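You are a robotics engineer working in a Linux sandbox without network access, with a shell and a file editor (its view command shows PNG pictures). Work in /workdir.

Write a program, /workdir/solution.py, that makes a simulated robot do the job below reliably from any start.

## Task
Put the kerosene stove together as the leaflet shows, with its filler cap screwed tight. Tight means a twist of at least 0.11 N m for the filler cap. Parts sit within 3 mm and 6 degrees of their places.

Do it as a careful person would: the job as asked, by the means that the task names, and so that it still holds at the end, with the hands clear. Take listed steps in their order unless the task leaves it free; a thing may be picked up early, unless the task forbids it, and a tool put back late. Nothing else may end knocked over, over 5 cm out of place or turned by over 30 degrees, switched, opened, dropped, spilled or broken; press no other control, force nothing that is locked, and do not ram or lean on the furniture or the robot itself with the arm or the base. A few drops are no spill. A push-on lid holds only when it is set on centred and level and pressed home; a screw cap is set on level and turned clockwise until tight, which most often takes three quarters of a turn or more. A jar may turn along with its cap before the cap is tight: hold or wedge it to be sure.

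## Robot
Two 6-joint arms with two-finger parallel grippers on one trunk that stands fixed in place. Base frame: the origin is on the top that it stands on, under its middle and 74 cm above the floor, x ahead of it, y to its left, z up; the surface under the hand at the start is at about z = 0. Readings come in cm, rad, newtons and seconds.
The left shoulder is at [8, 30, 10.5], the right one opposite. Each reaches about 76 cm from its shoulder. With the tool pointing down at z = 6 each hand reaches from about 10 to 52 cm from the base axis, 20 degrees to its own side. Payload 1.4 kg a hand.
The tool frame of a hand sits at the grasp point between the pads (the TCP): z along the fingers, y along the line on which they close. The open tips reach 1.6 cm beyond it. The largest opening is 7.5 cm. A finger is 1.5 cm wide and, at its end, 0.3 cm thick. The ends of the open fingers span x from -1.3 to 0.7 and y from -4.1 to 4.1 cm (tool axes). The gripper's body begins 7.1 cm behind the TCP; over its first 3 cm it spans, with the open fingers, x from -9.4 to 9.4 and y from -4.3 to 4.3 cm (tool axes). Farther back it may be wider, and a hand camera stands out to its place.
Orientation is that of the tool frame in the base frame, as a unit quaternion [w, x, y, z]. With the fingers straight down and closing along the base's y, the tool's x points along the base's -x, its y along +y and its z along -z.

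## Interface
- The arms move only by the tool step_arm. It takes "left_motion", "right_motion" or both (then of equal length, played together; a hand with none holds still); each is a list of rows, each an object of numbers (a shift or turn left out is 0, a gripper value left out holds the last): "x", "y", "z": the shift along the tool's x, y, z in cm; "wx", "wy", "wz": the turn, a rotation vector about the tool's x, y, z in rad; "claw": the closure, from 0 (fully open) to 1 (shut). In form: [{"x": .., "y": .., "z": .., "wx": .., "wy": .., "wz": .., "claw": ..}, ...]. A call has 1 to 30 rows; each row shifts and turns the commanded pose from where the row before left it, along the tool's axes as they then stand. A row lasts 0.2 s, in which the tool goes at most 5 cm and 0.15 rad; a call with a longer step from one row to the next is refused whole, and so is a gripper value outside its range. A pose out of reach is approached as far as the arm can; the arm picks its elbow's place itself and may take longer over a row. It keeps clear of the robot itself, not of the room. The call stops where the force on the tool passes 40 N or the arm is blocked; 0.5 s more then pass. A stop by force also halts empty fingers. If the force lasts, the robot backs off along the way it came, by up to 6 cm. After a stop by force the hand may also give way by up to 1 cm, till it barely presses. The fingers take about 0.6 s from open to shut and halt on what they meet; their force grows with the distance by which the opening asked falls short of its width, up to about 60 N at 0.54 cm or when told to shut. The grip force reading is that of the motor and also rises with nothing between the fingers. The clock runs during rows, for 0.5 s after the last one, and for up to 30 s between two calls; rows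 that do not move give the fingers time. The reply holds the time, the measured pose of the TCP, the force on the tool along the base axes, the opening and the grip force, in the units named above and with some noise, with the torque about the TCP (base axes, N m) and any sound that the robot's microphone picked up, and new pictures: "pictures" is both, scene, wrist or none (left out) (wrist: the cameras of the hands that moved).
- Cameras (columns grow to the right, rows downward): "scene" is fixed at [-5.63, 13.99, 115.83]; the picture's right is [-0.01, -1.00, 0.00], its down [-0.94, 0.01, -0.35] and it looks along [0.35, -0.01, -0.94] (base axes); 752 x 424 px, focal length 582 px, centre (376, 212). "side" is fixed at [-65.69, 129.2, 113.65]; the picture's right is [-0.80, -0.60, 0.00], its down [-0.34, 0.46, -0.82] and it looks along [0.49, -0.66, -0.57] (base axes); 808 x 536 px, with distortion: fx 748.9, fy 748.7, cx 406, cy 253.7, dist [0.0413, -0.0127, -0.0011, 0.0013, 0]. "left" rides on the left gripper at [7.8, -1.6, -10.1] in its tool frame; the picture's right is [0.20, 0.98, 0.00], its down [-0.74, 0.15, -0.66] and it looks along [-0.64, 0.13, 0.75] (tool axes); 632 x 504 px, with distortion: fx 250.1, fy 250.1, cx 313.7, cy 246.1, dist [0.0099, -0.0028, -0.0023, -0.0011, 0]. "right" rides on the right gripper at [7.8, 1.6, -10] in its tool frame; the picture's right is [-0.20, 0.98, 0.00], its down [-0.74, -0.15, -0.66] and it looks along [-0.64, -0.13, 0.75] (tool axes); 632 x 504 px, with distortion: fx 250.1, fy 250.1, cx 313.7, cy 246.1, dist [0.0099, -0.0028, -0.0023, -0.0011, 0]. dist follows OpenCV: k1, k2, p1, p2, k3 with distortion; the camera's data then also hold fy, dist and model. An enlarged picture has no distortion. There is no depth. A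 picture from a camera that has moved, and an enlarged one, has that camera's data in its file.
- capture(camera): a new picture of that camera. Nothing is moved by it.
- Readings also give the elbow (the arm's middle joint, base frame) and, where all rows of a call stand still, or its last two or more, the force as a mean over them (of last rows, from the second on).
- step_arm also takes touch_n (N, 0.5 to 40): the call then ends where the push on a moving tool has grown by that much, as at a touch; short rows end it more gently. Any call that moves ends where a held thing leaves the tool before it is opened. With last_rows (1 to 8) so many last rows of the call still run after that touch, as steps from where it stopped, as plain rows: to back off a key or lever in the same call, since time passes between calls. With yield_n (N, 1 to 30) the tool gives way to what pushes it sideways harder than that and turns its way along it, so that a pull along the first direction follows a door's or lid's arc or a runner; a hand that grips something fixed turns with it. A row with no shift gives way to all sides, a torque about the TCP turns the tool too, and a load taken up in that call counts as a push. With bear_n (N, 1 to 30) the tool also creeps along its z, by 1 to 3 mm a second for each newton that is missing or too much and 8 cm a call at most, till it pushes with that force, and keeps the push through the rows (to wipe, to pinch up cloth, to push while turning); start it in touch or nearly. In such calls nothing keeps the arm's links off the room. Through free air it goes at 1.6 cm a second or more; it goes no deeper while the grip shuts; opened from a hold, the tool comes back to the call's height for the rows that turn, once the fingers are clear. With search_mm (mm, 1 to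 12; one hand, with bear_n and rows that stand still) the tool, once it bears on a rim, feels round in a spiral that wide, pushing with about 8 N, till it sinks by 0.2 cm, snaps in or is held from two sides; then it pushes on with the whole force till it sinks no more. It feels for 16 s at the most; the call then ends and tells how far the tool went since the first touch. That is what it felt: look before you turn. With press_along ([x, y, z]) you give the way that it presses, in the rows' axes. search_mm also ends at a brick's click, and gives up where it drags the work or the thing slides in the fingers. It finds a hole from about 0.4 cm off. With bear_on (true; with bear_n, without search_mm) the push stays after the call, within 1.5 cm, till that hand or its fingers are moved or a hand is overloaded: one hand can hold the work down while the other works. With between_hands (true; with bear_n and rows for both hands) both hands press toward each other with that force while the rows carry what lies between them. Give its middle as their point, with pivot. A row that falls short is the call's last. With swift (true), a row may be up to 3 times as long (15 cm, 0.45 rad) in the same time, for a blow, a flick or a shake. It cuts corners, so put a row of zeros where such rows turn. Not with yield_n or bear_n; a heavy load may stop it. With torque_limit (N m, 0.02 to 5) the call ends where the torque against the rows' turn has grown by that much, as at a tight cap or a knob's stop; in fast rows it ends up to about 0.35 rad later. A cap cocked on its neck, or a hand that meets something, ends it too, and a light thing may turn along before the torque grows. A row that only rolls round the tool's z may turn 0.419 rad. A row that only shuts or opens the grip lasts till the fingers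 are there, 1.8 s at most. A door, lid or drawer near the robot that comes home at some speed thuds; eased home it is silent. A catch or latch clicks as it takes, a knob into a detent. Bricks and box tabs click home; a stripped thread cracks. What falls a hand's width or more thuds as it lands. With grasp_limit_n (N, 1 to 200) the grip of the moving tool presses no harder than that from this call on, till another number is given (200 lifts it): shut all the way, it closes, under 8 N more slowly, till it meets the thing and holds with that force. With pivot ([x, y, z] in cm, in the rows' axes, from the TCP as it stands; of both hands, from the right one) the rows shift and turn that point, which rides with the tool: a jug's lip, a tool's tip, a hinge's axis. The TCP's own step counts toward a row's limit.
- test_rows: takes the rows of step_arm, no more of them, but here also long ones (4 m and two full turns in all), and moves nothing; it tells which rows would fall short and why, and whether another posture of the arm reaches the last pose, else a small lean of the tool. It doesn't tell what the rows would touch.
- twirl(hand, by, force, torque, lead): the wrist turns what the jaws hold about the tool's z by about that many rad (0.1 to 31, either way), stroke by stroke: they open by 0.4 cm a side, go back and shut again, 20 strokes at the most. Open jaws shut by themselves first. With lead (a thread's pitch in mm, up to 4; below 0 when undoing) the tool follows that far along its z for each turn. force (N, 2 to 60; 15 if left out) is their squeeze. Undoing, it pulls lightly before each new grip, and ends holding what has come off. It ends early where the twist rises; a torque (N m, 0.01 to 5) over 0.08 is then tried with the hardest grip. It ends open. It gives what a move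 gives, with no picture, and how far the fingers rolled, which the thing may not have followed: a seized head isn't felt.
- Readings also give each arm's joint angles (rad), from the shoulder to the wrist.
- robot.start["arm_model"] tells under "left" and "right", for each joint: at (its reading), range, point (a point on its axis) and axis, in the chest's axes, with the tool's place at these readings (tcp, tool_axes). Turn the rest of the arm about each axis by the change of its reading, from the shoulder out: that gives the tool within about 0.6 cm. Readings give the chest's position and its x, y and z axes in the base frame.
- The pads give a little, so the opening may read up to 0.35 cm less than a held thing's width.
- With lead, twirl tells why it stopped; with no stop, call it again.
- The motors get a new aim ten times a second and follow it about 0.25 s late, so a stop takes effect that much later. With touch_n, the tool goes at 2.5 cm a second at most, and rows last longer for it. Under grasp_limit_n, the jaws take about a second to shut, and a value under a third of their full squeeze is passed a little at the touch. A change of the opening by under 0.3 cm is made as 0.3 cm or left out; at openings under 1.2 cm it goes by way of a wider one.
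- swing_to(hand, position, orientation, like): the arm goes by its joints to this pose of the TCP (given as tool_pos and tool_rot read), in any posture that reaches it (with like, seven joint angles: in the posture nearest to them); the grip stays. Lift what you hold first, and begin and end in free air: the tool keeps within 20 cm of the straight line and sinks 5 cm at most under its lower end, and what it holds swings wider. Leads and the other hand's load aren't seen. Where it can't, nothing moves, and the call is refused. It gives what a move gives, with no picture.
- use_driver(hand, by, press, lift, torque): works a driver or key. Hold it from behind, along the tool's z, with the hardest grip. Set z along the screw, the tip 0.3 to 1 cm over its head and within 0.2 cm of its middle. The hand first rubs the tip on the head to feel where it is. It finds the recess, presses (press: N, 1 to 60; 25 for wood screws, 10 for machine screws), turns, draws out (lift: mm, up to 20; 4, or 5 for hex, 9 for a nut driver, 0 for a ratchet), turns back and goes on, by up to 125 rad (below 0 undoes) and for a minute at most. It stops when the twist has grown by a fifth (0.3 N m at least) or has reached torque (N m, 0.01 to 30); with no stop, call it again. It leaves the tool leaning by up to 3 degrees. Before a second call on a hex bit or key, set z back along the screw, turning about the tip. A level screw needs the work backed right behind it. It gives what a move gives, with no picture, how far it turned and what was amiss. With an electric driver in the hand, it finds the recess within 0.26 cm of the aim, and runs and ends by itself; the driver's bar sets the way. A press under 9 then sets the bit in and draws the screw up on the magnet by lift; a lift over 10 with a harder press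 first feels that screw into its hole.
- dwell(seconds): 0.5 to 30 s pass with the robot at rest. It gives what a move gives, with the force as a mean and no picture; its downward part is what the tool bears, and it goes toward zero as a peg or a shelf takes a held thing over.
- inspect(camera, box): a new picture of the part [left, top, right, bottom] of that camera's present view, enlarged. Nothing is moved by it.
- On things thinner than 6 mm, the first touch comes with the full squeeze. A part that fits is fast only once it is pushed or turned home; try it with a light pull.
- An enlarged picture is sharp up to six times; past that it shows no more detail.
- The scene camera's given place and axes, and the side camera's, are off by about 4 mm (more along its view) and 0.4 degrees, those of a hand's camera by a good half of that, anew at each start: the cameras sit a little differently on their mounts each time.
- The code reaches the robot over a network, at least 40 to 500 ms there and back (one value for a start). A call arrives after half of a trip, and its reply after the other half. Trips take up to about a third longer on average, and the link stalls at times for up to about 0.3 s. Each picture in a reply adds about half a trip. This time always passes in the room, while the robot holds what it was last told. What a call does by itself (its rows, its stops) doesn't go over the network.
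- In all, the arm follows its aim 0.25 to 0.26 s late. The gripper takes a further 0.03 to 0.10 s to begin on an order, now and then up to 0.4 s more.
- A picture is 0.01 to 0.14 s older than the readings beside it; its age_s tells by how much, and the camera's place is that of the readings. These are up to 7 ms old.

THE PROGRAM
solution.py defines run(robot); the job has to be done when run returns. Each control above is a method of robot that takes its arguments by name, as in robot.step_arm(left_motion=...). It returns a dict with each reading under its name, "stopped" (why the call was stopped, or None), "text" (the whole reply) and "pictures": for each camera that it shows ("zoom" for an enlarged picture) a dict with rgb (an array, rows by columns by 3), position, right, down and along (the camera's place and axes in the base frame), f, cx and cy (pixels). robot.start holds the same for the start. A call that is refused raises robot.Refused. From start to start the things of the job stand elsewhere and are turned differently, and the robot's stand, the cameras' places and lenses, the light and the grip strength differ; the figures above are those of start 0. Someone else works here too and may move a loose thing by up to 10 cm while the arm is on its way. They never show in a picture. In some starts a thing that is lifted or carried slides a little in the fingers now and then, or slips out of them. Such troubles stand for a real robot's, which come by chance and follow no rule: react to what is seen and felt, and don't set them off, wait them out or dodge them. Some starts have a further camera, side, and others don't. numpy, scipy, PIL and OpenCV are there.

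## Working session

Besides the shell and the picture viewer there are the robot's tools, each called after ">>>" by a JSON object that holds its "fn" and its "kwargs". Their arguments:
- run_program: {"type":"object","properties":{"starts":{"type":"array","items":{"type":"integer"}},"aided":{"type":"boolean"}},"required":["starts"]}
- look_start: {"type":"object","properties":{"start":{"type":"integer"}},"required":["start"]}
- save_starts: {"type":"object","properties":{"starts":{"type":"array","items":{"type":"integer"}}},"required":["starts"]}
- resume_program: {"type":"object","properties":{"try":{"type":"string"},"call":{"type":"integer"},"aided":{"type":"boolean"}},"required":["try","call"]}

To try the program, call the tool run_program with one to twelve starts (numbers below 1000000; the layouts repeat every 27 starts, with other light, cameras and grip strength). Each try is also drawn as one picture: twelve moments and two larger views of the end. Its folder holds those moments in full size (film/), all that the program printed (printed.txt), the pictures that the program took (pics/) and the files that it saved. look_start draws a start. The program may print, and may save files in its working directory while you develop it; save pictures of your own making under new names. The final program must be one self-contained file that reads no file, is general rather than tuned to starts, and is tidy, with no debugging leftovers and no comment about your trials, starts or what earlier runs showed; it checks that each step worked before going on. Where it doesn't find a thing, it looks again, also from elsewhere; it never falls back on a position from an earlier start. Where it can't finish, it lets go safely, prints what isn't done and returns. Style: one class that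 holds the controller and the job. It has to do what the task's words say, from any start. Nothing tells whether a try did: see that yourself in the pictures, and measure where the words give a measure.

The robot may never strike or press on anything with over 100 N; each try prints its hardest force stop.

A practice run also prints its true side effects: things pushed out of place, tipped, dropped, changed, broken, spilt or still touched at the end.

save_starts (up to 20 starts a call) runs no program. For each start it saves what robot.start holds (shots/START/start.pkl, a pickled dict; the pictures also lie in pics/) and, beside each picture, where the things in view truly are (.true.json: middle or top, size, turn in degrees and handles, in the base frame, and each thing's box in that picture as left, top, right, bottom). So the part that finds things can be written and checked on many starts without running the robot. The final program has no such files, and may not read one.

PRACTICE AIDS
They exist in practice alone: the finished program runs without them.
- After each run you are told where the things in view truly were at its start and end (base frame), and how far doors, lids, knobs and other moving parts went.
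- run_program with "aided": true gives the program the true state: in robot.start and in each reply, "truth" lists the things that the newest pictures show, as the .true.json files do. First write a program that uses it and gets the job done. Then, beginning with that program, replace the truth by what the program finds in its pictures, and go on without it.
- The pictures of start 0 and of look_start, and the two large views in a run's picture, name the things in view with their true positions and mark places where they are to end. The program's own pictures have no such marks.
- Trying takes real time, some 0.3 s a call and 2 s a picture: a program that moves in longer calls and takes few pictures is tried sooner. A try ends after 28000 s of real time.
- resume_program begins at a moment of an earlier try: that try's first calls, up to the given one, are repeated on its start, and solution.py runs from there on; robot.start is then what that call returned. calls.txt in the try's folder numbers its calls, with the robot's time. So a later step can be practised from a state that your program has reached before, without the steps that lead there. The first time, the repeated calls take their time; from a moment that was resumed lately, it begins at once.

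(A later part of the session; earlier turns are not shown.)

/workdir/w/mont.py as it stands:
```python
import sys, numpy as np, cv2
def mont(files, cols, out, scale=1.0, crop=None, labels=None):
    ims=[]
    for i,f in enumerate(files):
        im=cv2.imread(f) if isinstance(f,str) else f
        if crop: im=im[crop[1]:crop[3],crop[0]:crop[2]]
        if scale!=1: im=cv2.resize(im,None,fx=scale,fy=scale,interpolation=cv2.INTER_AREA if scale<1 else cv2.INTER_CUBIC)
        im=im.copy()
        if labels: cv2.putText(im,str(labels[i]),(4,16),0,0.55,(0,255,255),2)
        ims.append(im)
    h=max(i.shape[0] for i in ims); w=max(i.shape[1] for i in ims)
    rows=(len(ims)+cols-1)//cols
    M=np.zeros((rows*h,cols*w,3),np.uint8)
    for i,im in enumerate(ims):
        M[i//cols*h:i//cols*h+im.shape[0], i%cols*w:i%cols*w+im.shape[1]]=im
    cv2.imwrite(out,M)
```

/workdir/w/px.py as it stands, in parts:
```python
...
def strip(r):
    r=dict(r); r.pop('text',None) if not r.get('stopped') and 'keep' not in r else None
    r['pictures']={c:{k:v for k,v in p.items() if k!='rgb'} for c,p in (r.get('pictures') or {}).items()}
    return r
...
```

View /tmp/m.png

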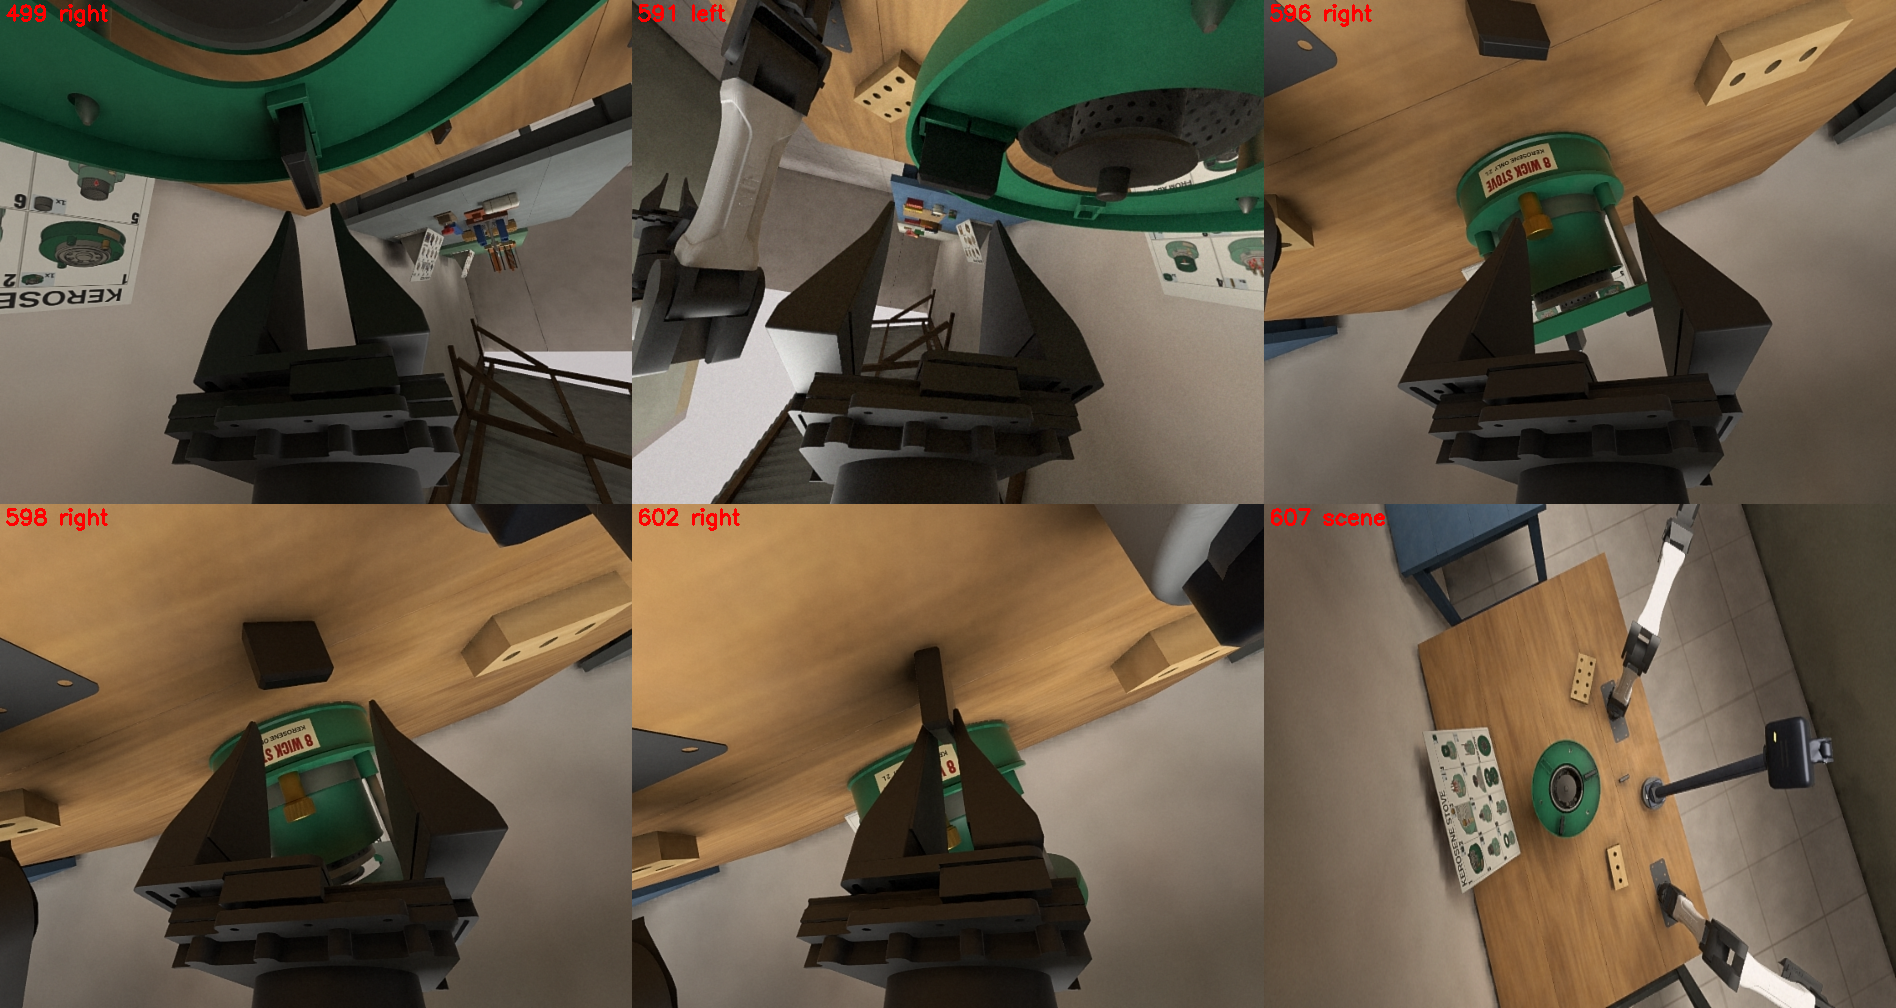

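```bash
cd /workdir/w; cat > t81.py <<'E'
import re,sys,glob
for run in sys.argv[2:]:
  for f in sorted(glob.glob(f'/workdir/runs/{run}_start*/log.txt')):
    cur=None
    for l in open(f):
        l=re.sub(' +',' ',l.strip())
        if '=====' in l:
            if cur: print(cur)
            cur=None
            if sys.argv[1] in l:
                m=re.search(r'^\[(\d+)\].* (l|r)\w+ ([\d.]+) tilt ([-\d.]+) w ([\d.]+)',l); cur=f"{f.split('start')[1][:-8]}@{m[1]} {m[2]} t{m[4]} w{m[5]}"+(' RELAY' if 'RELAY' in l else '')+' '
        elif cur:
            if '] width' in l: cur+='W'+l.split()[2]+' '
            if '] dip' in l or '] down' in l:
                v=[float(x) for x in re.search(r'\] \w+ \[(.*?)\]',l)[1].split()]; cur+=f'{-v[5]:.0f},'
            if 'WRIGGLE' in l: cur+='w'
            if 'WATCH' in l: cur+='E'
            if 'seated' in l:
                v=[float(x) for x in re.search(r'seated \[(.*?)\]',l)[1].split()]; cur+=f' S tilt {v[0]*100:.0f} {v[1]*100:.0f} xyz {v[3]:.1f} {v[4]:.1f} {v[5]:.1f} felt {l.split()[-2]} {l.split()[-1][0]}'
            if 'TROUBLE' in l: cur+=' TROUBLE'
    if cur: print(cur)
E
python3 t81.py support 024 | cut -c1-170; grep -n "SLOT\|\"support\"" src/a_base.py; grep -n "def darkness" -A8 src/a_base.py
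```

```text
54@448 l t0.65 w4.3 W4.32 1,-1, S tilt 13 2 xyz 0.5 -0.0 0.4 felt -0.53 T
54@471 l t0.65 w1.12 W1.13 9,w9,10,w10,E-0,0, S tilt -6 -12 xyz -0.2 0.1 0.9 felt 0.16 T TROUBLE TROUBLE TROUBLE TROUBLE TROUBLE TROUBLE TROUBLE TROUBLE TROUBLE TROUBLE T
55@407 l t0.85 w1.12 W1.12 6,w7,1,1, S tilt 1 -2 xyz -0.2 0.4 0.3 felt 0.77 T
55@436 l t0.65 w1.12 W1.12 8,w8,9,w8,E0,0, S tilt -10 -17 xyz -0.2 0.1 0.6 felt 0.39 T
55@475 l t0.65 w4.3 W4.34 8,w7,1,-1, S tilt -17 4 xyz -0.5 0.1 0.6 felt -0.56 T
56@424 r t0.65 w1.12 W1.13 4,-1, S tilt 17 -14 xyz -0.2 -0.3 1.0 felt -1.3 T
56@444 r t0.65 w1.12 W1.13 8,w1,1, S tilt 10 -10 xyz -0.1 -0.3 0.7 felt 0.97 T
56@465 r t-0.35 w1.12 RELAY W1.13 0, S tilt 0 -0 xyz 0.9 -0.4 0.1 felt 0.18 T
56@482 r t0.65 w4.3 W4.32 8,w1,1, S tilt 14 6 xyz 0.5 -0.0 0.5 felt 0.68 T
57@467 l t0.85 w1.12 W1.14 1,-0, S tilt -7 -5 xyz -0.2 -0.0 0.3 felt -0.34 T
57@487 l t0.65 w4.3 W4.33 8,w1,1, S tilt -11 8 xyz 0.2 0.1 0.7 felt 1.18 T
57@512 l t0.65 w1.12 W1.09 1,1, S tilt 9 -2 xyz -0.1 0.4 0.5 felt 1.22 T
58@400 l t0.65 w1.12 W1.13 3,-3, S tilt -5 -7 xyz -0.2 0.5 1.3 felt -3.1 T
58@419 l t0.5 w4.3 W4.32 0,-1, S tilt -8 2 xyz 0.0 0.1 0.7 felt -1.21 T
58@439 l t0.65 w1.12 W1.14 7,w7,8,w7,E2,-0, S tilt 1 -7 xyz -0.1 -0.3 0.8 felt -0.3 T
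59@472 r t0.65 w1.12 W1.12 5,w5,7,w5,E7,w-0,-1, S tilt -11 -3 xyz -0.1 0.6 0.2 felt -0.51 T
59@517 r t0.65 w4.3 W4.32 0,0, S tilt 17 -2 xyz 0.2 -0.1 0.6 felt 0.18 T
59@542 r t0.85 w1.12 W1.14 7,w5,6,w5,E8,w8,2,3, S tilt -1 2 xyz 0.0 0.6 0.4 felt 2.52 T
60@452 l t0.65 w1.12 W1.12 9,w8,8,w8,E1,-1, S tilt -4 -2 xyz -0.1 0.1 0.6 felt -0.57 T
60@494 r t0.85 w1.12 W1.12 8,w7,-0,-1, S tilt -1 -10 xyz -0.1 0.4 0.6 felt -0.97 T
60@529 r t0.65 w4.3 W4.46 9,w9,9,w9,E8,w7,8,w7,E7,w7,7,w7,7,w7,7,w6, TROUBLE
60@621 r t0.65 w4.3 9,w9,9,w9,E6,w6,9,w9,E9,w9,10,w10,10,w9,10,w10, TROUBLE
60@708 r t0.65 w4.3 RELAY 3, S tilt 0 -0 xyz -0.7 -5.8 0.1 felt 2.81 T
60@718 r t0.65 w4.3 W4.32 1,0, S tilt -16 2 xyz 0.6 0.1 0.7 felt 0.5 T
61@439 r t0.65 w1.12 W1.15 6,w7,5,w8,E1,0, S tilt 11 -9 xyz -0.2 -0.2 -0.0 felt 0.21 T
61@482 r t0.65 w4.3 W4.42 8,w8,7,w7,E7,w7,7,w7,E7,w1,-0, S tilt 23 6 xyz 0.3 -0.3 0.2 felt -0.28 T
61@556 r t0.65 w1.12  TROUBLE
61@575 r t2.4 w4.3 RELAY W0.0  TROUBLE
61@602 r t2.4 w4.3 RELAY W0.0  TROUBLE
61@629 r t2.4 w4.3 RELAY W0.0  TROUBLE
61@659 r t2.4 w4.3 RELAY W0.0  TROUBLE
61@686 r t2.4 w4.3 RELAY W0.0  TROUBLE
61@712 r t2.4 w4.3 RELAY W0.0  TROUBLE
61@742 r t2.4 w4.3 RELAY W0.0  TROUBLE
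61@765 r t2.4 w4.3 RELAY W0.0  TROUBLE
61@791 r t2.4 w4.3 RELAY W0.0  TROUBLE
61@812 r t2.4 w4.3 RELAY W0.0  TROUBLE
61@837 r t2.4 w4.3 RELAY W0.0  TROUBLE
61@862 r t2.4 w4.3 RELAY W0.0  TROUBLE
62@431 l t0.65 w1.12 W1.13 6,w5,1,-1, S tilt 2 -2 xyz -0.2 -0.1 -0.0 felt -0.66 T
62@467 l t0.65 w4.3 W4.34 7,w7,7,w7,E7,w7,0,-0, S tilt 22 -11 xyz -0.3 -0.1 0.4 felt -0.15 T
62@511 l t0.65 w1.12  TROUBLE
62@533 l t2.15 w4.3 RELAY W0.0  TROUBLE
62@559 l t1.85 w4.3 RELAY  TROUBLE TROUBLE TROUBLE TROUBLE TROUBLE TROUBLE TROUBLE TROUBLE TROUBLE TROUBLE TROUBLE
63@440 l t0.85 w1.12 W1.13 1,-1, S tilt -4 -3 xyz -0.1 -0.1 0.1 felt -0.56 T
63@462 l t0.65 w4.3 W4.35 1,1, S tilt 25 -4 xyz -0.5 -0.3 0.9 felt 0.66 T
63@480 l t0.65 w4.3 W4.35 1,0, S tilt -21 4 xyz 0.0 0.2 0.3 felt 0.31 T
64@476 r t0.65 w1.12 W1.12 7,w3,-2, S tilt 24 -95 xyz -2.2 0.6 3.5 felt -2.28 T TROUBLE
64@513 r t0.85 w1.12 W1.12 8,w6,8,w6,E3,1, S tilt -3 -3 xyz -0.2 -0.5 0.1 felt 0.85 T
64@549 l t0.85 w4.3 W4.31 8,w9,7,w8,E1,-0, S tilt 25 0 xyz 0.5 -0.0 3.0 felt -0.37 T
64@591 r t0.65 w4.3 W1.14  TROUBLE TROUBLE TROUBLE TROUBLE TROUBLE TROUBLE TROUBLE TROUBLE TROUBLE TROUBLE TROUBLE TROUBLE
65@448 l t0.85 w1.12 W1.12 -0,-3, S tilt -3 -3 xyz -0.2 -0.1 0.5 felt -3.04 T
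65@475 l t0.65 w4.3 W4.33 8,w8,8,w8,E2,-1, S tilt 13 3 xyz 0.6 0.1 0.7 felt -0.62 T
65@518 l t0.65 w1.12 W1.12 0,-0, S tilt -15 -1 xyz -0.1 0.1 0.6 felt -0.16 T
329:SLOTS = [turn(2, np.radians(30 + 120 * k)) @ shift(9.33) for k in range(3)]
349:        lines=[line for slot in SLOTS for half in ((2.26, 0.68), (2.56, 0.97)) for line in frame_lines(*half, 1.26, slot)],
351:        boxes=[block(2.56, 0.97, 0.4, 1.26, slot) for slot in SLOTS], spacing=0.35),
366:    "support": make_shape(lines=block_lines(2.15, 0.56, 0.15, 3.45) + frame_lines(1.97, 0.36, 3.75),
385:           "support": 1.1, "wick tube": 0.15, "cap": 0.3}
716:def darkness(rgb):
717-    """How much darker than its surroundings each place of a map is, from 0 to 1."""
718-    red = cv2.blur(rgb[..., 0].astype(np.float32), (3, 3)) + 1
719-    return 1 - red / cv2.morphologyEx(red, cv2.MORPH_CLOSE, np.ones((23, 23), np.uint8))
720-
721-
722-def best_turn(view, camera, pose, points, tangents):
723-    """Turns the pose of a round thing until its holes and sockets lie on edges."""
724-    seen = inverse(camera) @ pose
```

```bash
cd /workdir/w; cat src/c_motion.py
```

```text
    # ------------------------------------------------------------ moving

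    def order(self, control, **arguments):
        """Calls a control that moves the robot and takes in the readings."""
        try:
            self.reply = getattr(self.robot, control)(**arguments)
        except self.robot.Refused as refusal:
            raise Trouble(f"a move was refused: {refusal}") from None
        for arm in self.arms:
            joints = np.round(read_joints(self.reply, arm.side) / ENCODER_STEP) * ENCODER_STEP
            steps = np.diff(np.vstack([arm.joints, arm.way + joints - arm.way[-1]]), axis=0)
            for step in steps:
                arm.play = np.clip(arm.play - step / JOINT_PLAY, -1, 1)
            travel = abs(steps).sum(0)
            kept = np.exp(-travel - 0.3 * travel.max())
            self.state[arm.drift] *= kept
            self.spread[arm.drift] *= kept[:, None]
            self.spread[:, arm.drift] *= kept
            self.spread[arm.drift, arm.drift] += np.diag(ARM_DRIFT ** 2 * (1 - kept ** 2) + (travel > 0) * ENCODER_STEP ** 2 / 12)
            arm.joints, arm.way, arm.opening = joints, joints[None], self.reply[arm.side + "_grip_width"]
            arm.body.shape = arm_shape(arm.stand, joints)
        stopped = self.reply["stopped"] or ("out of reach" in self.reply["text"] and "out of reach")
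        if stopped:
            for arm in self.arms:
                arm.command, arm.in_step = arm.joints, False
            raise Stopped(stopped)

    def swing(self, arm, joints):
        """Goes to a posture by an absolute order, after which the commanded pose is known."""
        pose = tool_pose(arm.stand, joints)
        self.order("swing_to", hand=arm.side, position=pose[:3, 3].tolist(), like=self.reply[arm.side + "_joint angles"],
                   orientation=np.roll(Rotation.from_matrix(pose[:3, :3]).as_quat(), 1).tolist())
        arm.command, arm.in_step = joints, True

    def droop(self, arm, joints, push):
        """How far the soft joints give way under the weight of the held part, less the force with which it pushes down."""
        middle = tool_pose(arm.stand, joints) @ self.pose(arm.held, arm.hand) @ shift(z=0.4 * arm.held.shape.height)
        rising = (adjoint(shift(*-middle[:3, 3])) @ joint_screws(arm.stand, joints))[5]
        return JOINT_GIVE * (WEIGHTS[arm.held.kind] - push) * rising

    def move(self, arm, stretches, pace=0.85, opening=None, free=True, push=0.0, **options):
        """Follows lists of postures, given as joint readings, and slows down at the end of each list.

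        Each command leads its joint by what friction holds it back and, if the hand holds a part, by its droop.
        Moves in free air improve that lead.
        """
        way = arm.joints[None]
        for postures in stretches:
            way = np.vstack([way, paced(arm.stand, np.vstack([way[-1], postures]), pace)[1:]])
        steps, lag = np.diff(way, axis=0), arm.friction * joint_lag(way[-1])
        lead = np.clip(arm.command - arm.joints - arm.bias - arm.droop, -1.2 * lag, 1.2 * lag)
        span = abs(steps).sum(0)
        arm.bias = arm.bias * np.exp(-0.3 * span.max())
        rows = []
        for step, joints in zip(steps, way[1:]):
            lead = lead + np.minimum(abs(step) / 0.001, 1) * (np.sign(step) * lag - lead)
            arm.droop = self.droop(arm, joints, push) if arm.held else np.zeros(6)
            command = joints + arm.bias + lead + arm.droop
            rows += rows_between(tool_pose(arm.stand, arm.command), tool_pose(arm.stand, command))
            arm.command = command
        if opening is not None:
            rows[0]["claw"] = 1 - opening / FULL_OPENING
        parts = np.array_split(rows, (len(rows) + 29) // 30)
        for part, stretch in zip(parts, np.array_split(np.vstack([way, way[-1]]), len(parts))):
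            arm.way = stretch
            self.order("step_arm", **{arm.side + "_motion": list(part)}, **options)
        miss = way[-1] - arm.joints
        if free and abs(miss).max() > 0.06:
            arm.in_step = False
            raise Stopped(f"the {arm.side} arm fell short")
        if free:
            miss = np.clip(miss, -0.015, 0.015) * (span > 0.002)
            arm.bias = np.clip(arm.bias + 0.5 * miss, -0.035, 0.035)
            arm.friction = np.clip(arm.friction + 0.15 * miss * np.sign(lead) / lag, 0.4, 2)

    def unfold(self, arm):
        """From the starting posture up, back and aside, clear of the scene camera's view."""
        tucked = np.r_[arm.joints[0], TUCKED[1:]]
        self.move(arm, [[arm.joints + (0, -0.3, -0.1, 0, 0, 0), tucked, np.r_[PARKED[arm.side][0], TUCKED[1:]]]], free=False)
        self.swing(arm, PARKED[arm.side])

    def posture(self, arm, tools):
        """The true joint angles for true tool poses."""
        return solve_joints(self.pose(arm.foot), tools)

    def offsets(self, arm):
        """Roughly, what the true joints differ from their readings."""
        return self.joint_errors(arm, MID_POSTURE, np.zeros(6)) @ self.state

    def readings_for(self, arm, postures):
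        """The joint readings at which the arm, going by these true postures, has them."""
        if np.isnan(postures).any():
            raise NoWay(f"a place is out of the {arm.side} arm's reach")
        play, last, offsets, readings = arm.play, self.true_joints(arm), self.offsets(arm), []
        for joints in postures:
            play = np.where(abs(joints - last) > 2e-4, np.sign(last - joints), play)
            readings.append(joints - self.joint_errors(arm, joints - offsets, play) @ self.state)
            last = joints
        return np.clip(readings, JOINT_LOW + 0.02, JOINT_HIGH - 0.02)

    def travel(self, arm, goal, opening=None):
        """Goes to a true posture by a free way, and meanwhile sets the opening."""
        if not arm.in_step:
            with suppress(Trouble):
                self.swing(arm, arm.joints + arm.bias + arm.droop)
        stops = self.route(arm, goal, max(arm.opening, opening or 0))
        self.move(arm, self.readings_for(arm, stops)[:, None], opening=opening)

    def park(self, arm):
        if not self.is_parked(arm):
            self.travel(arm, PARKED[arm.side] + self.offsets(arm))

    def glide(self, arm, goals, pace=0.4, **options):
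        """Takes the hand along straight lines to these true poses."""
        start, postures = self.pose(arm.hand), []
        for goal in goals:
            step = to_step(inverse(start) @ goal)
            count = int(length(step[3:]) + 10 * length(step[:3])) + 1
            postures += [self.posture(arm, start @ to_pose(step * (k + 1) / count)) for k in range(count)]
            start = goal
        self.move(arm, [self.readings_for(arm, postures)], pace, **options)

    def lift(self, arm, height):
        self.glide(arm, [shift(z=height) @ self.pose(arm.hand)], free=False)

    def miss(self, thing, goal):
        """The turn and shift, in base axes, that would bring a thing to a goal pose."""
        pose = self.pose(thing)
        return np.r_[to_step(goal @ inverse(pose))[:3], goal[:3, 3] - pose[:3, 3]]

    def nudge(self, arm, thing, goal, slack, pace=0.3, **options):
        """A small move of the hand or what it holds.  A joint that moves stops a little amiss, so few are used."""
        joints = self.true_joints(arm)
        slopes = adjoint(shift(*-self.pose(thing)[:3, 3])) @ joint_screws(self.pose(arm.foot), joints) / np.array(slack)[:, None]
        wanted = self.miss(thing, goal) / slack
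        best = np.inf, None
        for used in list(product((0, 1), repeat=6))[1:]:
            part = slopes * used
            change = np.linalg.solve(part.T @ part + np.eye(6) * 300, part.T @ wanted)
            cost = ((wanted - part @ change) ** 2).sum() + ((part * JOINT_SCATTER) ** 2).sum() + 300 * change @ change
            best = min(best, (cost, change), key=lambda one: one[0])
        self.move(arm, [self.readings_for(arm, [joints + best[1]])], pace, **options)

    def settle(self, arm, thing, goal, slack):
        """Nudges the hand or what it holds until it is at a goal pose within the slack."""
        for _ in range(6):
            self.note("  miss", self.miss(thing, goal) * 10)
            if abs(self.miss(thing, goal) / slack).max() < 1:
                return
            self.nudge(arm, thing, goal, slack)

    def set_fingers(self, arm, opening):
        self.order("step_arm", **{arm.side + "_motion": [{"claw": 1 - min(opening / FULL_OPENING, 1)}]})
```

```bash
cd /workdir/w; cat t21.py; cat dbg.py; ls /workdir/runs | sed 's/_start.*//' | uniq -c | tr '\n' ' '; du -sh /workdir/runs; df -h /workdir | tail -1
```

```text
from dbg import *
def load_layout(s):
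    b=pickle.load(open(f'/workdir/w/lay/{s}.pkl','rb'))
    for a in b.arms: a.joints=PARKED[a.side].copy(); a.body.shape=arm_shape(a.stand,a.joints)
    for t in b.things: t.lead=None; t.views=[]
    b.steps=b.leaflet_steps()
    return b
def parked(b,x): x.joints=PARKED[x.side].copy(); x.body.shape=arm_shape(x.stand,x.joints)
if __name__=='__main__':
  for s in map(int,sys.argv[1:]):
    b=load_layout(s); t0=time.time(); out=[]; tr=0
    for things,seats in b.steps:
        things=list(things); seats=list(seats); o=things[0].kind[:4]+':'; n=0
        while things:
            n+=1
            try:
                if n>12: raise Trouble('loop')
                p=b.plan(things,seats)
                o+=' %s%.0f(%.1f)%s'%(p.arm.side[0],p.cost,p.grip.tilt,'' if p.seat in seats else '>' if p.seat.parent is None else '>R')+('s' if abs(p.skew-np.eye(4)).max()>.01 else ''); a=p.arm; t1=time.time()
                for x in b.arms:
                    if x is not a: parked(b,x)
                try:
                    P=b.pose(p.thing); q=b.posture(a,shift(z=b.rise(p.thing,P,p.grip))@P@p.hold@p.skew); b.route(a,q,p.grip.opening)
                    a.joints=b.posture(a,shift(z=b.free_height(p.thing,P)+.3)@P@p.hold@p.skew); a.joints=a.joints-(b.true_joints(a)-a.joints)
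                    b.put(p.thing,a.hand,inverse(p.hold)); a.held=p.thing
                    T=b.pose(p.seat.parent)@p.target
                    b.route(a,raised(b.pose(a.foot),b.posture(a,shift(z=p.seat.depth+1.5)@T@p.hold),max(0,b.free_height(p.thing,T)-p.seat.depth-1.5)),p.grip.width)
                except Trouble as e: o+='NOWAY'+('h' if a.held else 'e')
                T=b.pose(p.seat.parent)@p.target; a.held=None; a.joints=b.posture(a,shift(z=b.rise(p.thing,T,p.grip))@T@p.hold); tr+=time.time()-t1
            except Trouble:
                p=Record(thing=things[0],seat=seats[0],target=seats[0].pose); o+=' NONE'
            b.put(p.thing,p.seat.parent,p.target)
            if p.seat in seats: things.remove(p.thing); seats.remove(p.seat)
        out.append(o)
    print(s,'%.0fs/%.0fs'%(time.time()-t0,tr),' '.join(out),flush=True)
import sys,pickle,time,cv2,numpy as np,json
sys.path.insert(0,'/workdir/w')
from mont import mont
np.set_printoptions(precision=3,suppress=True,linewidth=200)
import stove as S
from stove import *
def overlay(b,view,things,k=1,im=None,col=(0,0,255)):
    if im is None: im=cv2.resize(np.ascontiguousarray(view.rgb[...,::-1]),None,fx=k,fy=k,interpolation=cv2.INTER_CUBIC if k>1 else cv2.INTER_AREA)
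    for t in things:
        P,_,_=b.edges_in_view(view,t)
        for u in project(view,apply(b.pose(t,view.camera),P)): cv2.circle(im,(int(((u[0]+.5)*k-.5)*8),int(((u[1]+.5)*k-.5)*8)),5,col,-1,cv2.LINE_AA,3)
    return im

from px import *
class R8:
    def __init__(s,L): s.start=L[0][2]; s.q=[r for n,k,r in L if k.get('camera')=='scene']
    def capture(s,**k): return s.q.pop(0)
    inspect=capture
import glob,os
def survey_builder(s):
    """builder with arms parked and the scene view of layout s"""
    runs=sorted((f for f in glob.glob("/workdir/runs/0[1-9]*_start*/calls.pkl") if int(f.split("start")[1].split("/")[0])%27==s and os.path.exists(f[:-9]+"stove_used.py") and f.split("/")[3][:3] not in ("015","016")),reverse=True) or sorted(glob.glob(f"/workdir/runs/*_start{s}/calls.pkl"))
    if runs:
        run=runs[0].split('/')[-2]; L=calls(run); i=[n for n,c in enumerate(L) if c[0]=='capture' and c[1]['camera']=='scene'][0]
        L=[(c[0],c[1],fill(run,n,c[2])) for n,c in enumerate(L[:i+10]) if n==0 or n>=i]; q=PARKED
    else:
        L=pickle.load(open(f'/workdir/runs/008_start{s}/log.pkl','rb')); q={h:np.array([0,-1.1,1,-.3,0,0]) for h in PARKED}
    b=StoveBuilder(R8(L))
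    for a in b.arms: a.body.shape=arm_shape(a.stand,q[a.side])
    v=b.scene_view()
    return b,v
def topmap(b,v):
    im=edge_map(v,b.pose(b.scene),0)[1][...,::-1].copy(); im[b.table==0]//=2
    for t in b.solid_things():
        if t.kind not in ('arm','trunk'):
            P=apply(b.pose(t),t.shape.points); e=b.pose(b.scene)[:3,3]; P=e+(P-e)*(e[2]/(e[2]-P[:,2:]))
            for u in (P[:,:2]-(MAP_X[0],MAP_Y[0]))/MAP_STEP: cv2.circle(im,(int(u[0]),int(u[1])),1,(0,0,255),-1)
    return np.ascontiguousarray(im.transpose(1,0,2)[::-1,::-1])
      1 003       1 004       1 005       2 006       1 007       9 008       2 009      12 010       3 011       8 012       4 013      12 014       1 015       1 016      12 017       8 018       8 019      12 020       1 021       1 022       1 023      12 024 3.5G	/workdir/runs
/dev/vda        252G   12G   70G  15% /
```

```bash
cd /workdir/w; sed -n 318,470p src/a_base.py
```

```text
FINGER_OUTLINE = ((-4.19, 0, -3.6), (-1.65, 0, 0.19), (-0.44, 0, 1.57), (0.58, 0, 1.6), (0.72, 0.23, 1.49),
                  (0.86, 0.64, -1.39), (1.01, 1.73, -4.4))
FINGER_TIP = 1.6

TANK_TOP, BURNER_FLOOR, BURNER_TOP, NECK_TOP, SOCKET_TOP = 6.07, 8.58, 8.7, 10.4, 9.14
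CAP_LOOSE, CAP_TIGHT = 10.05, 9.63
FILLER = (0.0, -10.13)
WICK_HOLES = [polar(4.26, np.radians(22.5 + 45 * k)) for k in range(8)]
SOCKETS = [polar(9.93, np.radians(90 + 120 * k)) for k in range(3)]
SLOTS = [turn(2, np.radians(30 + 120 * k)) @ shift(9.33) for k in range(3)]
WICK_RACK_HOLES = [(3.6 * (i - 1.5), 4.4 * (j - 0.5)) for j in range(2) for i in range(4)]
LEG_RACK_HOLES = [(4.0 * (i - 1), 0.0) for i in range(3)]
RACK_FLOOR = 0.82
LEAFLET_BOARD = shift(z=0.5) @ turn(1, -np.radians(60)) @ shift(14.8)

SHAPES = {
    "tank": make_shape(
        rings=[(0, 0, 12, 6.07), (0, 0, 8.04, 6.07), (0, 0, 8.04, 8.7), (0, 0, 7.05, 9.41), (0, 0, 7.33, 8.7),
               (0, 0, 5.22, 9.38), (0, 0, 5.49, 8.7), (0, 0, 2.18, 9.64), (0, 0, 2.42, 8.7),
               (*FILLER, 0.78, NECK_TOP), (*FILLER, 1.38, 9.33)]
        + [(*at, 0.65, 8.62) for at in WICK_HOLES]
        + [(*at, r, z) for at in SOCKETS for r, z in ((1.13, SOCKET_TOP), (0.72, 9.05))],
        rods=[(*at, 1.13, 6.07, SOCKET_TOP) for at in SOCKETS + [FILLER]],
        solids=[(0, 0, 0, 12, 0, 6.07), (0, 0, 0, 8.04, 6, 8.6), (0, 0, 7.0, 7.1, 8.5, 9.41),
                (0, 0, 5.17, 5.27, 8.5, 9.38), (0, 0, 0, 2.18, 8.5, 9.64), (*FILLER, 0, 1.0, 6, NECK_TOP),
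                (*FILLER, 0, 1.38, 9.1, 9.33)] + [(*at, 0, 1.13, 6, 9.02) for at in SOCKETS]),
    "plate": make_shape(
        rings=[(0, 0, 12.5, 2.1), (0, 0, 12.2, 2.1), (0, 0, 12.5, 0), (0, 0, 6.55, 0.5), (0, 0, 6.55, 0)]
        + [(*at, 0.5, 0.5) for at in SOCKETS],
        lines=[line for slot in SLOTS for half in ((2.26, 0.68), (2.56, 0.97)) for line in frame_lines(*half, 1.26, slot)],
        solids=[(0, 0, 12.2, 12.5, 0, 2.1), (0, 0, 6.55, 12.5, 0, 0.5)],
        boxes=[block(2.56, 0.97, 0.4, 1.26, slot) for slot in SLOTS], spacing=0.35),
    "drum": sleeve_shape(7.52, 7.8, 7.8),
    "wide sleeve": sleeve_shape(5.63, 5.92, 9.8),
    "narrow sleeve": sleeve_shape(2.53, 2.82, 11.4),
    "spreader": make_shape(rings=[(0, 0, 3.58, 1.3), (0, 0, 0.79, 1.47), (0, 0, 0.7, 2.97)],
                           rods=[(0, 0, 0.79, 1.47, 2.8)],
                           solids=[(0, 0, 0, 3.58, 1.0, 1.3), (0, 0, 0, 0.79, 0, 2.9), (0, 0, 0, 2.3, 0, 1.0)]),
    "cap": make_shape(rings=[(0, 0, 1.52, 1.46), (0, 0, 1.57, 0)], rods=[(0, 0, 1.57, 0, 1.3)],
                      solids=[(0, 0, 0, 1.57, 0, 1.4)], spacing=0.2),
    "wick tube": make_shape(rings=[(0, 0, 0.55, 0.07), (0, 0, 0.59, 5.33), (0, 0, 0.43, 6.22)],
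                            rods=[(0, 0, 0.6, 0.15, 5.3), (0, 0, 0.5, 5.4, 6.05)],
                            solids=[(0, 0, 0, 0.6, 0.15, 5.33), (0, 0, 0, 0.5, 0, 6.2)], spacing=0.15),
    "leg": make_shape(rings=[(0, 0, 0.66, 0.1), (0, 0, 0.7, 13.45), (0, 0, 0.4, 13.45)],
                      rods=[(0, 0, 0.7, 0.15, 13.45), (0, 0, 0.4, 13.45, 14.3)],
                      solids=[(0, 0, 0, 0.7, 0.15, 13.45), (0, 0, 0, 0.38, 0, 14.7)], spacing=0.2),
    "support": make_shape(lines=block_lines(2.15, 0.56, 0.15, 3.45) + frame_lines(1.97, 0.36, 3.75),
                          boxes=[block(2.15, 0.56, 0.15, 3.45), block(1.97, 0.36, 0, 3.75)], spacing=0.2),
    "wick rack": rack_shape(7.4, 4.0, 2.4),
    "leg rack": rack_shape(6.2, 2.7, 3.4),
    "leaflet": make_shape(lines=frame_lines(14.8, 20.7, 0, LEAFLET_BOARD),
                          boxes=[block(14.8, 20.7, -0.4, 0, LEAFLET_BOARD)], spacing=0.8),
    "wall": make_shape(boxes=[block(5, 150, 0, 150, shift(23))]),
    "trunk": make_shape(
        solids=[(0, 0, 0, 5.2, 0, 4.5), (0, 0, 0, 4.0, 4, 11.5), (-16, 0, 0, 2, 53, 70)]
        + [(x, y, 0, 4.2, 0, 14) for x, y, _ in SHOULDER.values()],
        boxes=[block(1.7, 1.7, 0, 47, shift(z=10) @ turn(1, -0.35)), block(5, 7, 60, 72, shift(-11))]
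        + [block(3.8, 10.2, 0, 0.8, shift(x, y)) for x, y, _ in SHOULDER.values()]),
}
# The room around the robot's body that its own guard does not let the arms enter.
GUARDED = make_shape(
    solids=[(0, 0, 0, 5.3, -9, 5), (0, 0, 0, 3.3, 0, 9.4)] + [(x, y, 0, 3.6, 0, 15.6) for x, y, _ in SHOULDER.values()],
    boxes=[block(1.5, 1.3, 0, 50, shift(z=10) @ turn(1, -0.35))]
    + [block(3.5, 10.9, -9, 5.8, shift(x, y)) for x, y, _ in SHOULDER.values()])
WEIGHTS = {"plate": 2.8, "drum": 1.8, "wide sleeve": 1.3, "narrow sleeve": 0.7, "spreader": 0.6, "leg": 0.6,
           "support": 1.1, "wick tube": 0.15, "cap": 0.3}


def arm_shape(stand, joints):
    """An arm as it hides things and as the other arm has to avoid it."""
    _, upper, fore, pitch, _, _, tool = links(stand, joints)
    return make_shape(boxes=[block(4, 4, -3, UPPER_ARM + 3, upper), block(5, 3.5, -3, FOREARM + 3, fore),
                             block(7, 4, -3, WRIST + 3, pitch @ shift(-3)), block(9.8, 4.5, -17, 1.6, tool)])


def outline(shape, eye):
    """Points and directions of a shape's edges for an eye given in the shape's axes."""
    points, tangents = [shape.points], [shape.tangents]
    for x, y, radius, z0, z1 in shape.rods:
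        toward = eye[:2] - (x, y)
        for side in (-1, 1) if length(toward) > radius else ():
            dx, dy = polar(radius, np.arctan2(toward[1], toward[0]) + side * np.arccos(radius / length(toward)))
            on_line, along = sample_line((x + dx, y + dy, z0), (x + dx, y + dy, z1), 2 * shape.spacing)
            points.append(on_line)
            tangents.append(along)
    return np.vstack(points), np.vstack(tangents)


def hidden_by(shape, points, eye, skin=0.03):
    """Which points the shape's matter hides from the eye (all in the shape's axes)."""
    rays = eye - points
    hidden = np.zeros(len(points), bool)
    if len(shape.solids):
        x, y, inner, outer, z0, z1 = shape.solids.T
        rise = np.where(abs(rays[:, 2:]) < 1e-6, 1e-6, rays[:, 2:])
        ends = (z0 + skin - points[:, 2:]) / rise, (z1 - skin - points[:, 2:]) / rise
        near, far = np.maximum(np.minimum(*ends), 0), np.minimum(np.maximum(*ends), 1)
        dx, dy = points[:, :1] - x, points[:, 1:2] - y
        a = rays[:, :1] ** 2 + rays[:, 1:2] ** 2 + 1e-9
        b = dx * rays[:, :1] + dy * rays[:, 1:2]
        least, first, last = (a * u * u + 2 * b * u + dx * dx + dy * dy for u in (np.clip(-b / a, near, far), near, far))
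        hidden |= ((near < far) & (least < (outer - skin) ** 2) & (np.maximum(first, last) > (inner + skin) ** 2)).any(1)
    for pose, half in shape.boxes:
        start, ray = apply(inverse(pose), points), rays @ pose[:3, :3]
        ray = np.where(abs(ray) < 1e-6, 1e-6, ray)
        ends = (skin - half - start) / ray, (half - skin - start) / ray
        hidden |= np.maximum(np.minimum(*ends).max(1), 0) < np.minimum(np.maximum(*ends).min(1), 1)
    return hidden


def distance_to(shape, points):
    """Signed distance from points in the shape's axes to its matter."""
    def outside(beyond):
        return length(np.maximum(beyond, 0)) + np.minimum(beyond.max(-1), 0)

    least = np.full(len(points), np.inf)
    for x, y, inner, outer, z0, z1 in shape.solids:
        radius = np.hypot(points[:, 0] - x, points[:, 1] - y)
        across = np.maximum(radius - outer, inner - radius) if inner else radius - outer
        least = np.minimum(least, outside(np.c_[across, np.maximum(z0 - points[:, 2], points[:, 2] - z1)]))
    for pose, half in shape.boxes:
        least = np.minimum(least, outside(abs(apply(inverse(pose), points)) - half))
    return least


def hand_balls(opening):
    """Balls (x, y, z, r) in tool axes that cover the gripper."""
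    balls = [(x, y, -7.9, 2.2) for x in (-7.8, -4.4, -1.0) for y in (-2.7, 0, 2.7)]
    balls += [(-4.4, 0, z, 3.1) for z in (-11.5, -15, -18.5)] + [(x, 0, -12, 1.4) for x in (0, 2, 4, 6)]
    balls += [(8.5, y, -10.9, 2.0) for y in (-1.7, 1.7)]
    for z, back, thick in FINGER_SECTIONS:
        r = thick / 2
        for x in np.linspace(back + r, 0.8 - r, int((0.8 - back - thick) / max(0.45, 1.4 * r)) + 2):
            balls += [(x, side * (opening / 2 + r), z, r) for side in (-1, 1)]
    return np.array(balls)


def fingers_pass(shape, pose, tools, opening):
    """Whether the fingers get past a shape at a pose on their way straight down to each tool pose."""
    on_the_way = np.array([inverse(pose) @ shift(z=height) @ tools for height in (0.4, 0.8, 1.3, 2.0, 3.0, 4.5)])
    balls = moved_balls(on_the_way, hand_balls(opening))
    return (distance_to(shape, balls[..., :3].reshape(-1, 3)).reshape(balls.shape[:-1]) - balls[..., 3]).min((0, 2)) > 0.2


def shape_balls(shape, spacing=1.5):
    """Balls that cover the walls of a shape."""
    def levels(low, high):
        return np.linspace(low, high, int((high - low) / spacing) + 2)

    points = [apply(pose, list(product(*(levels(-h, h) for h in half)))) for pose, half in shape.boxes]
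    for x, y, inner, outer, z0, z1 in shape.solids:
```

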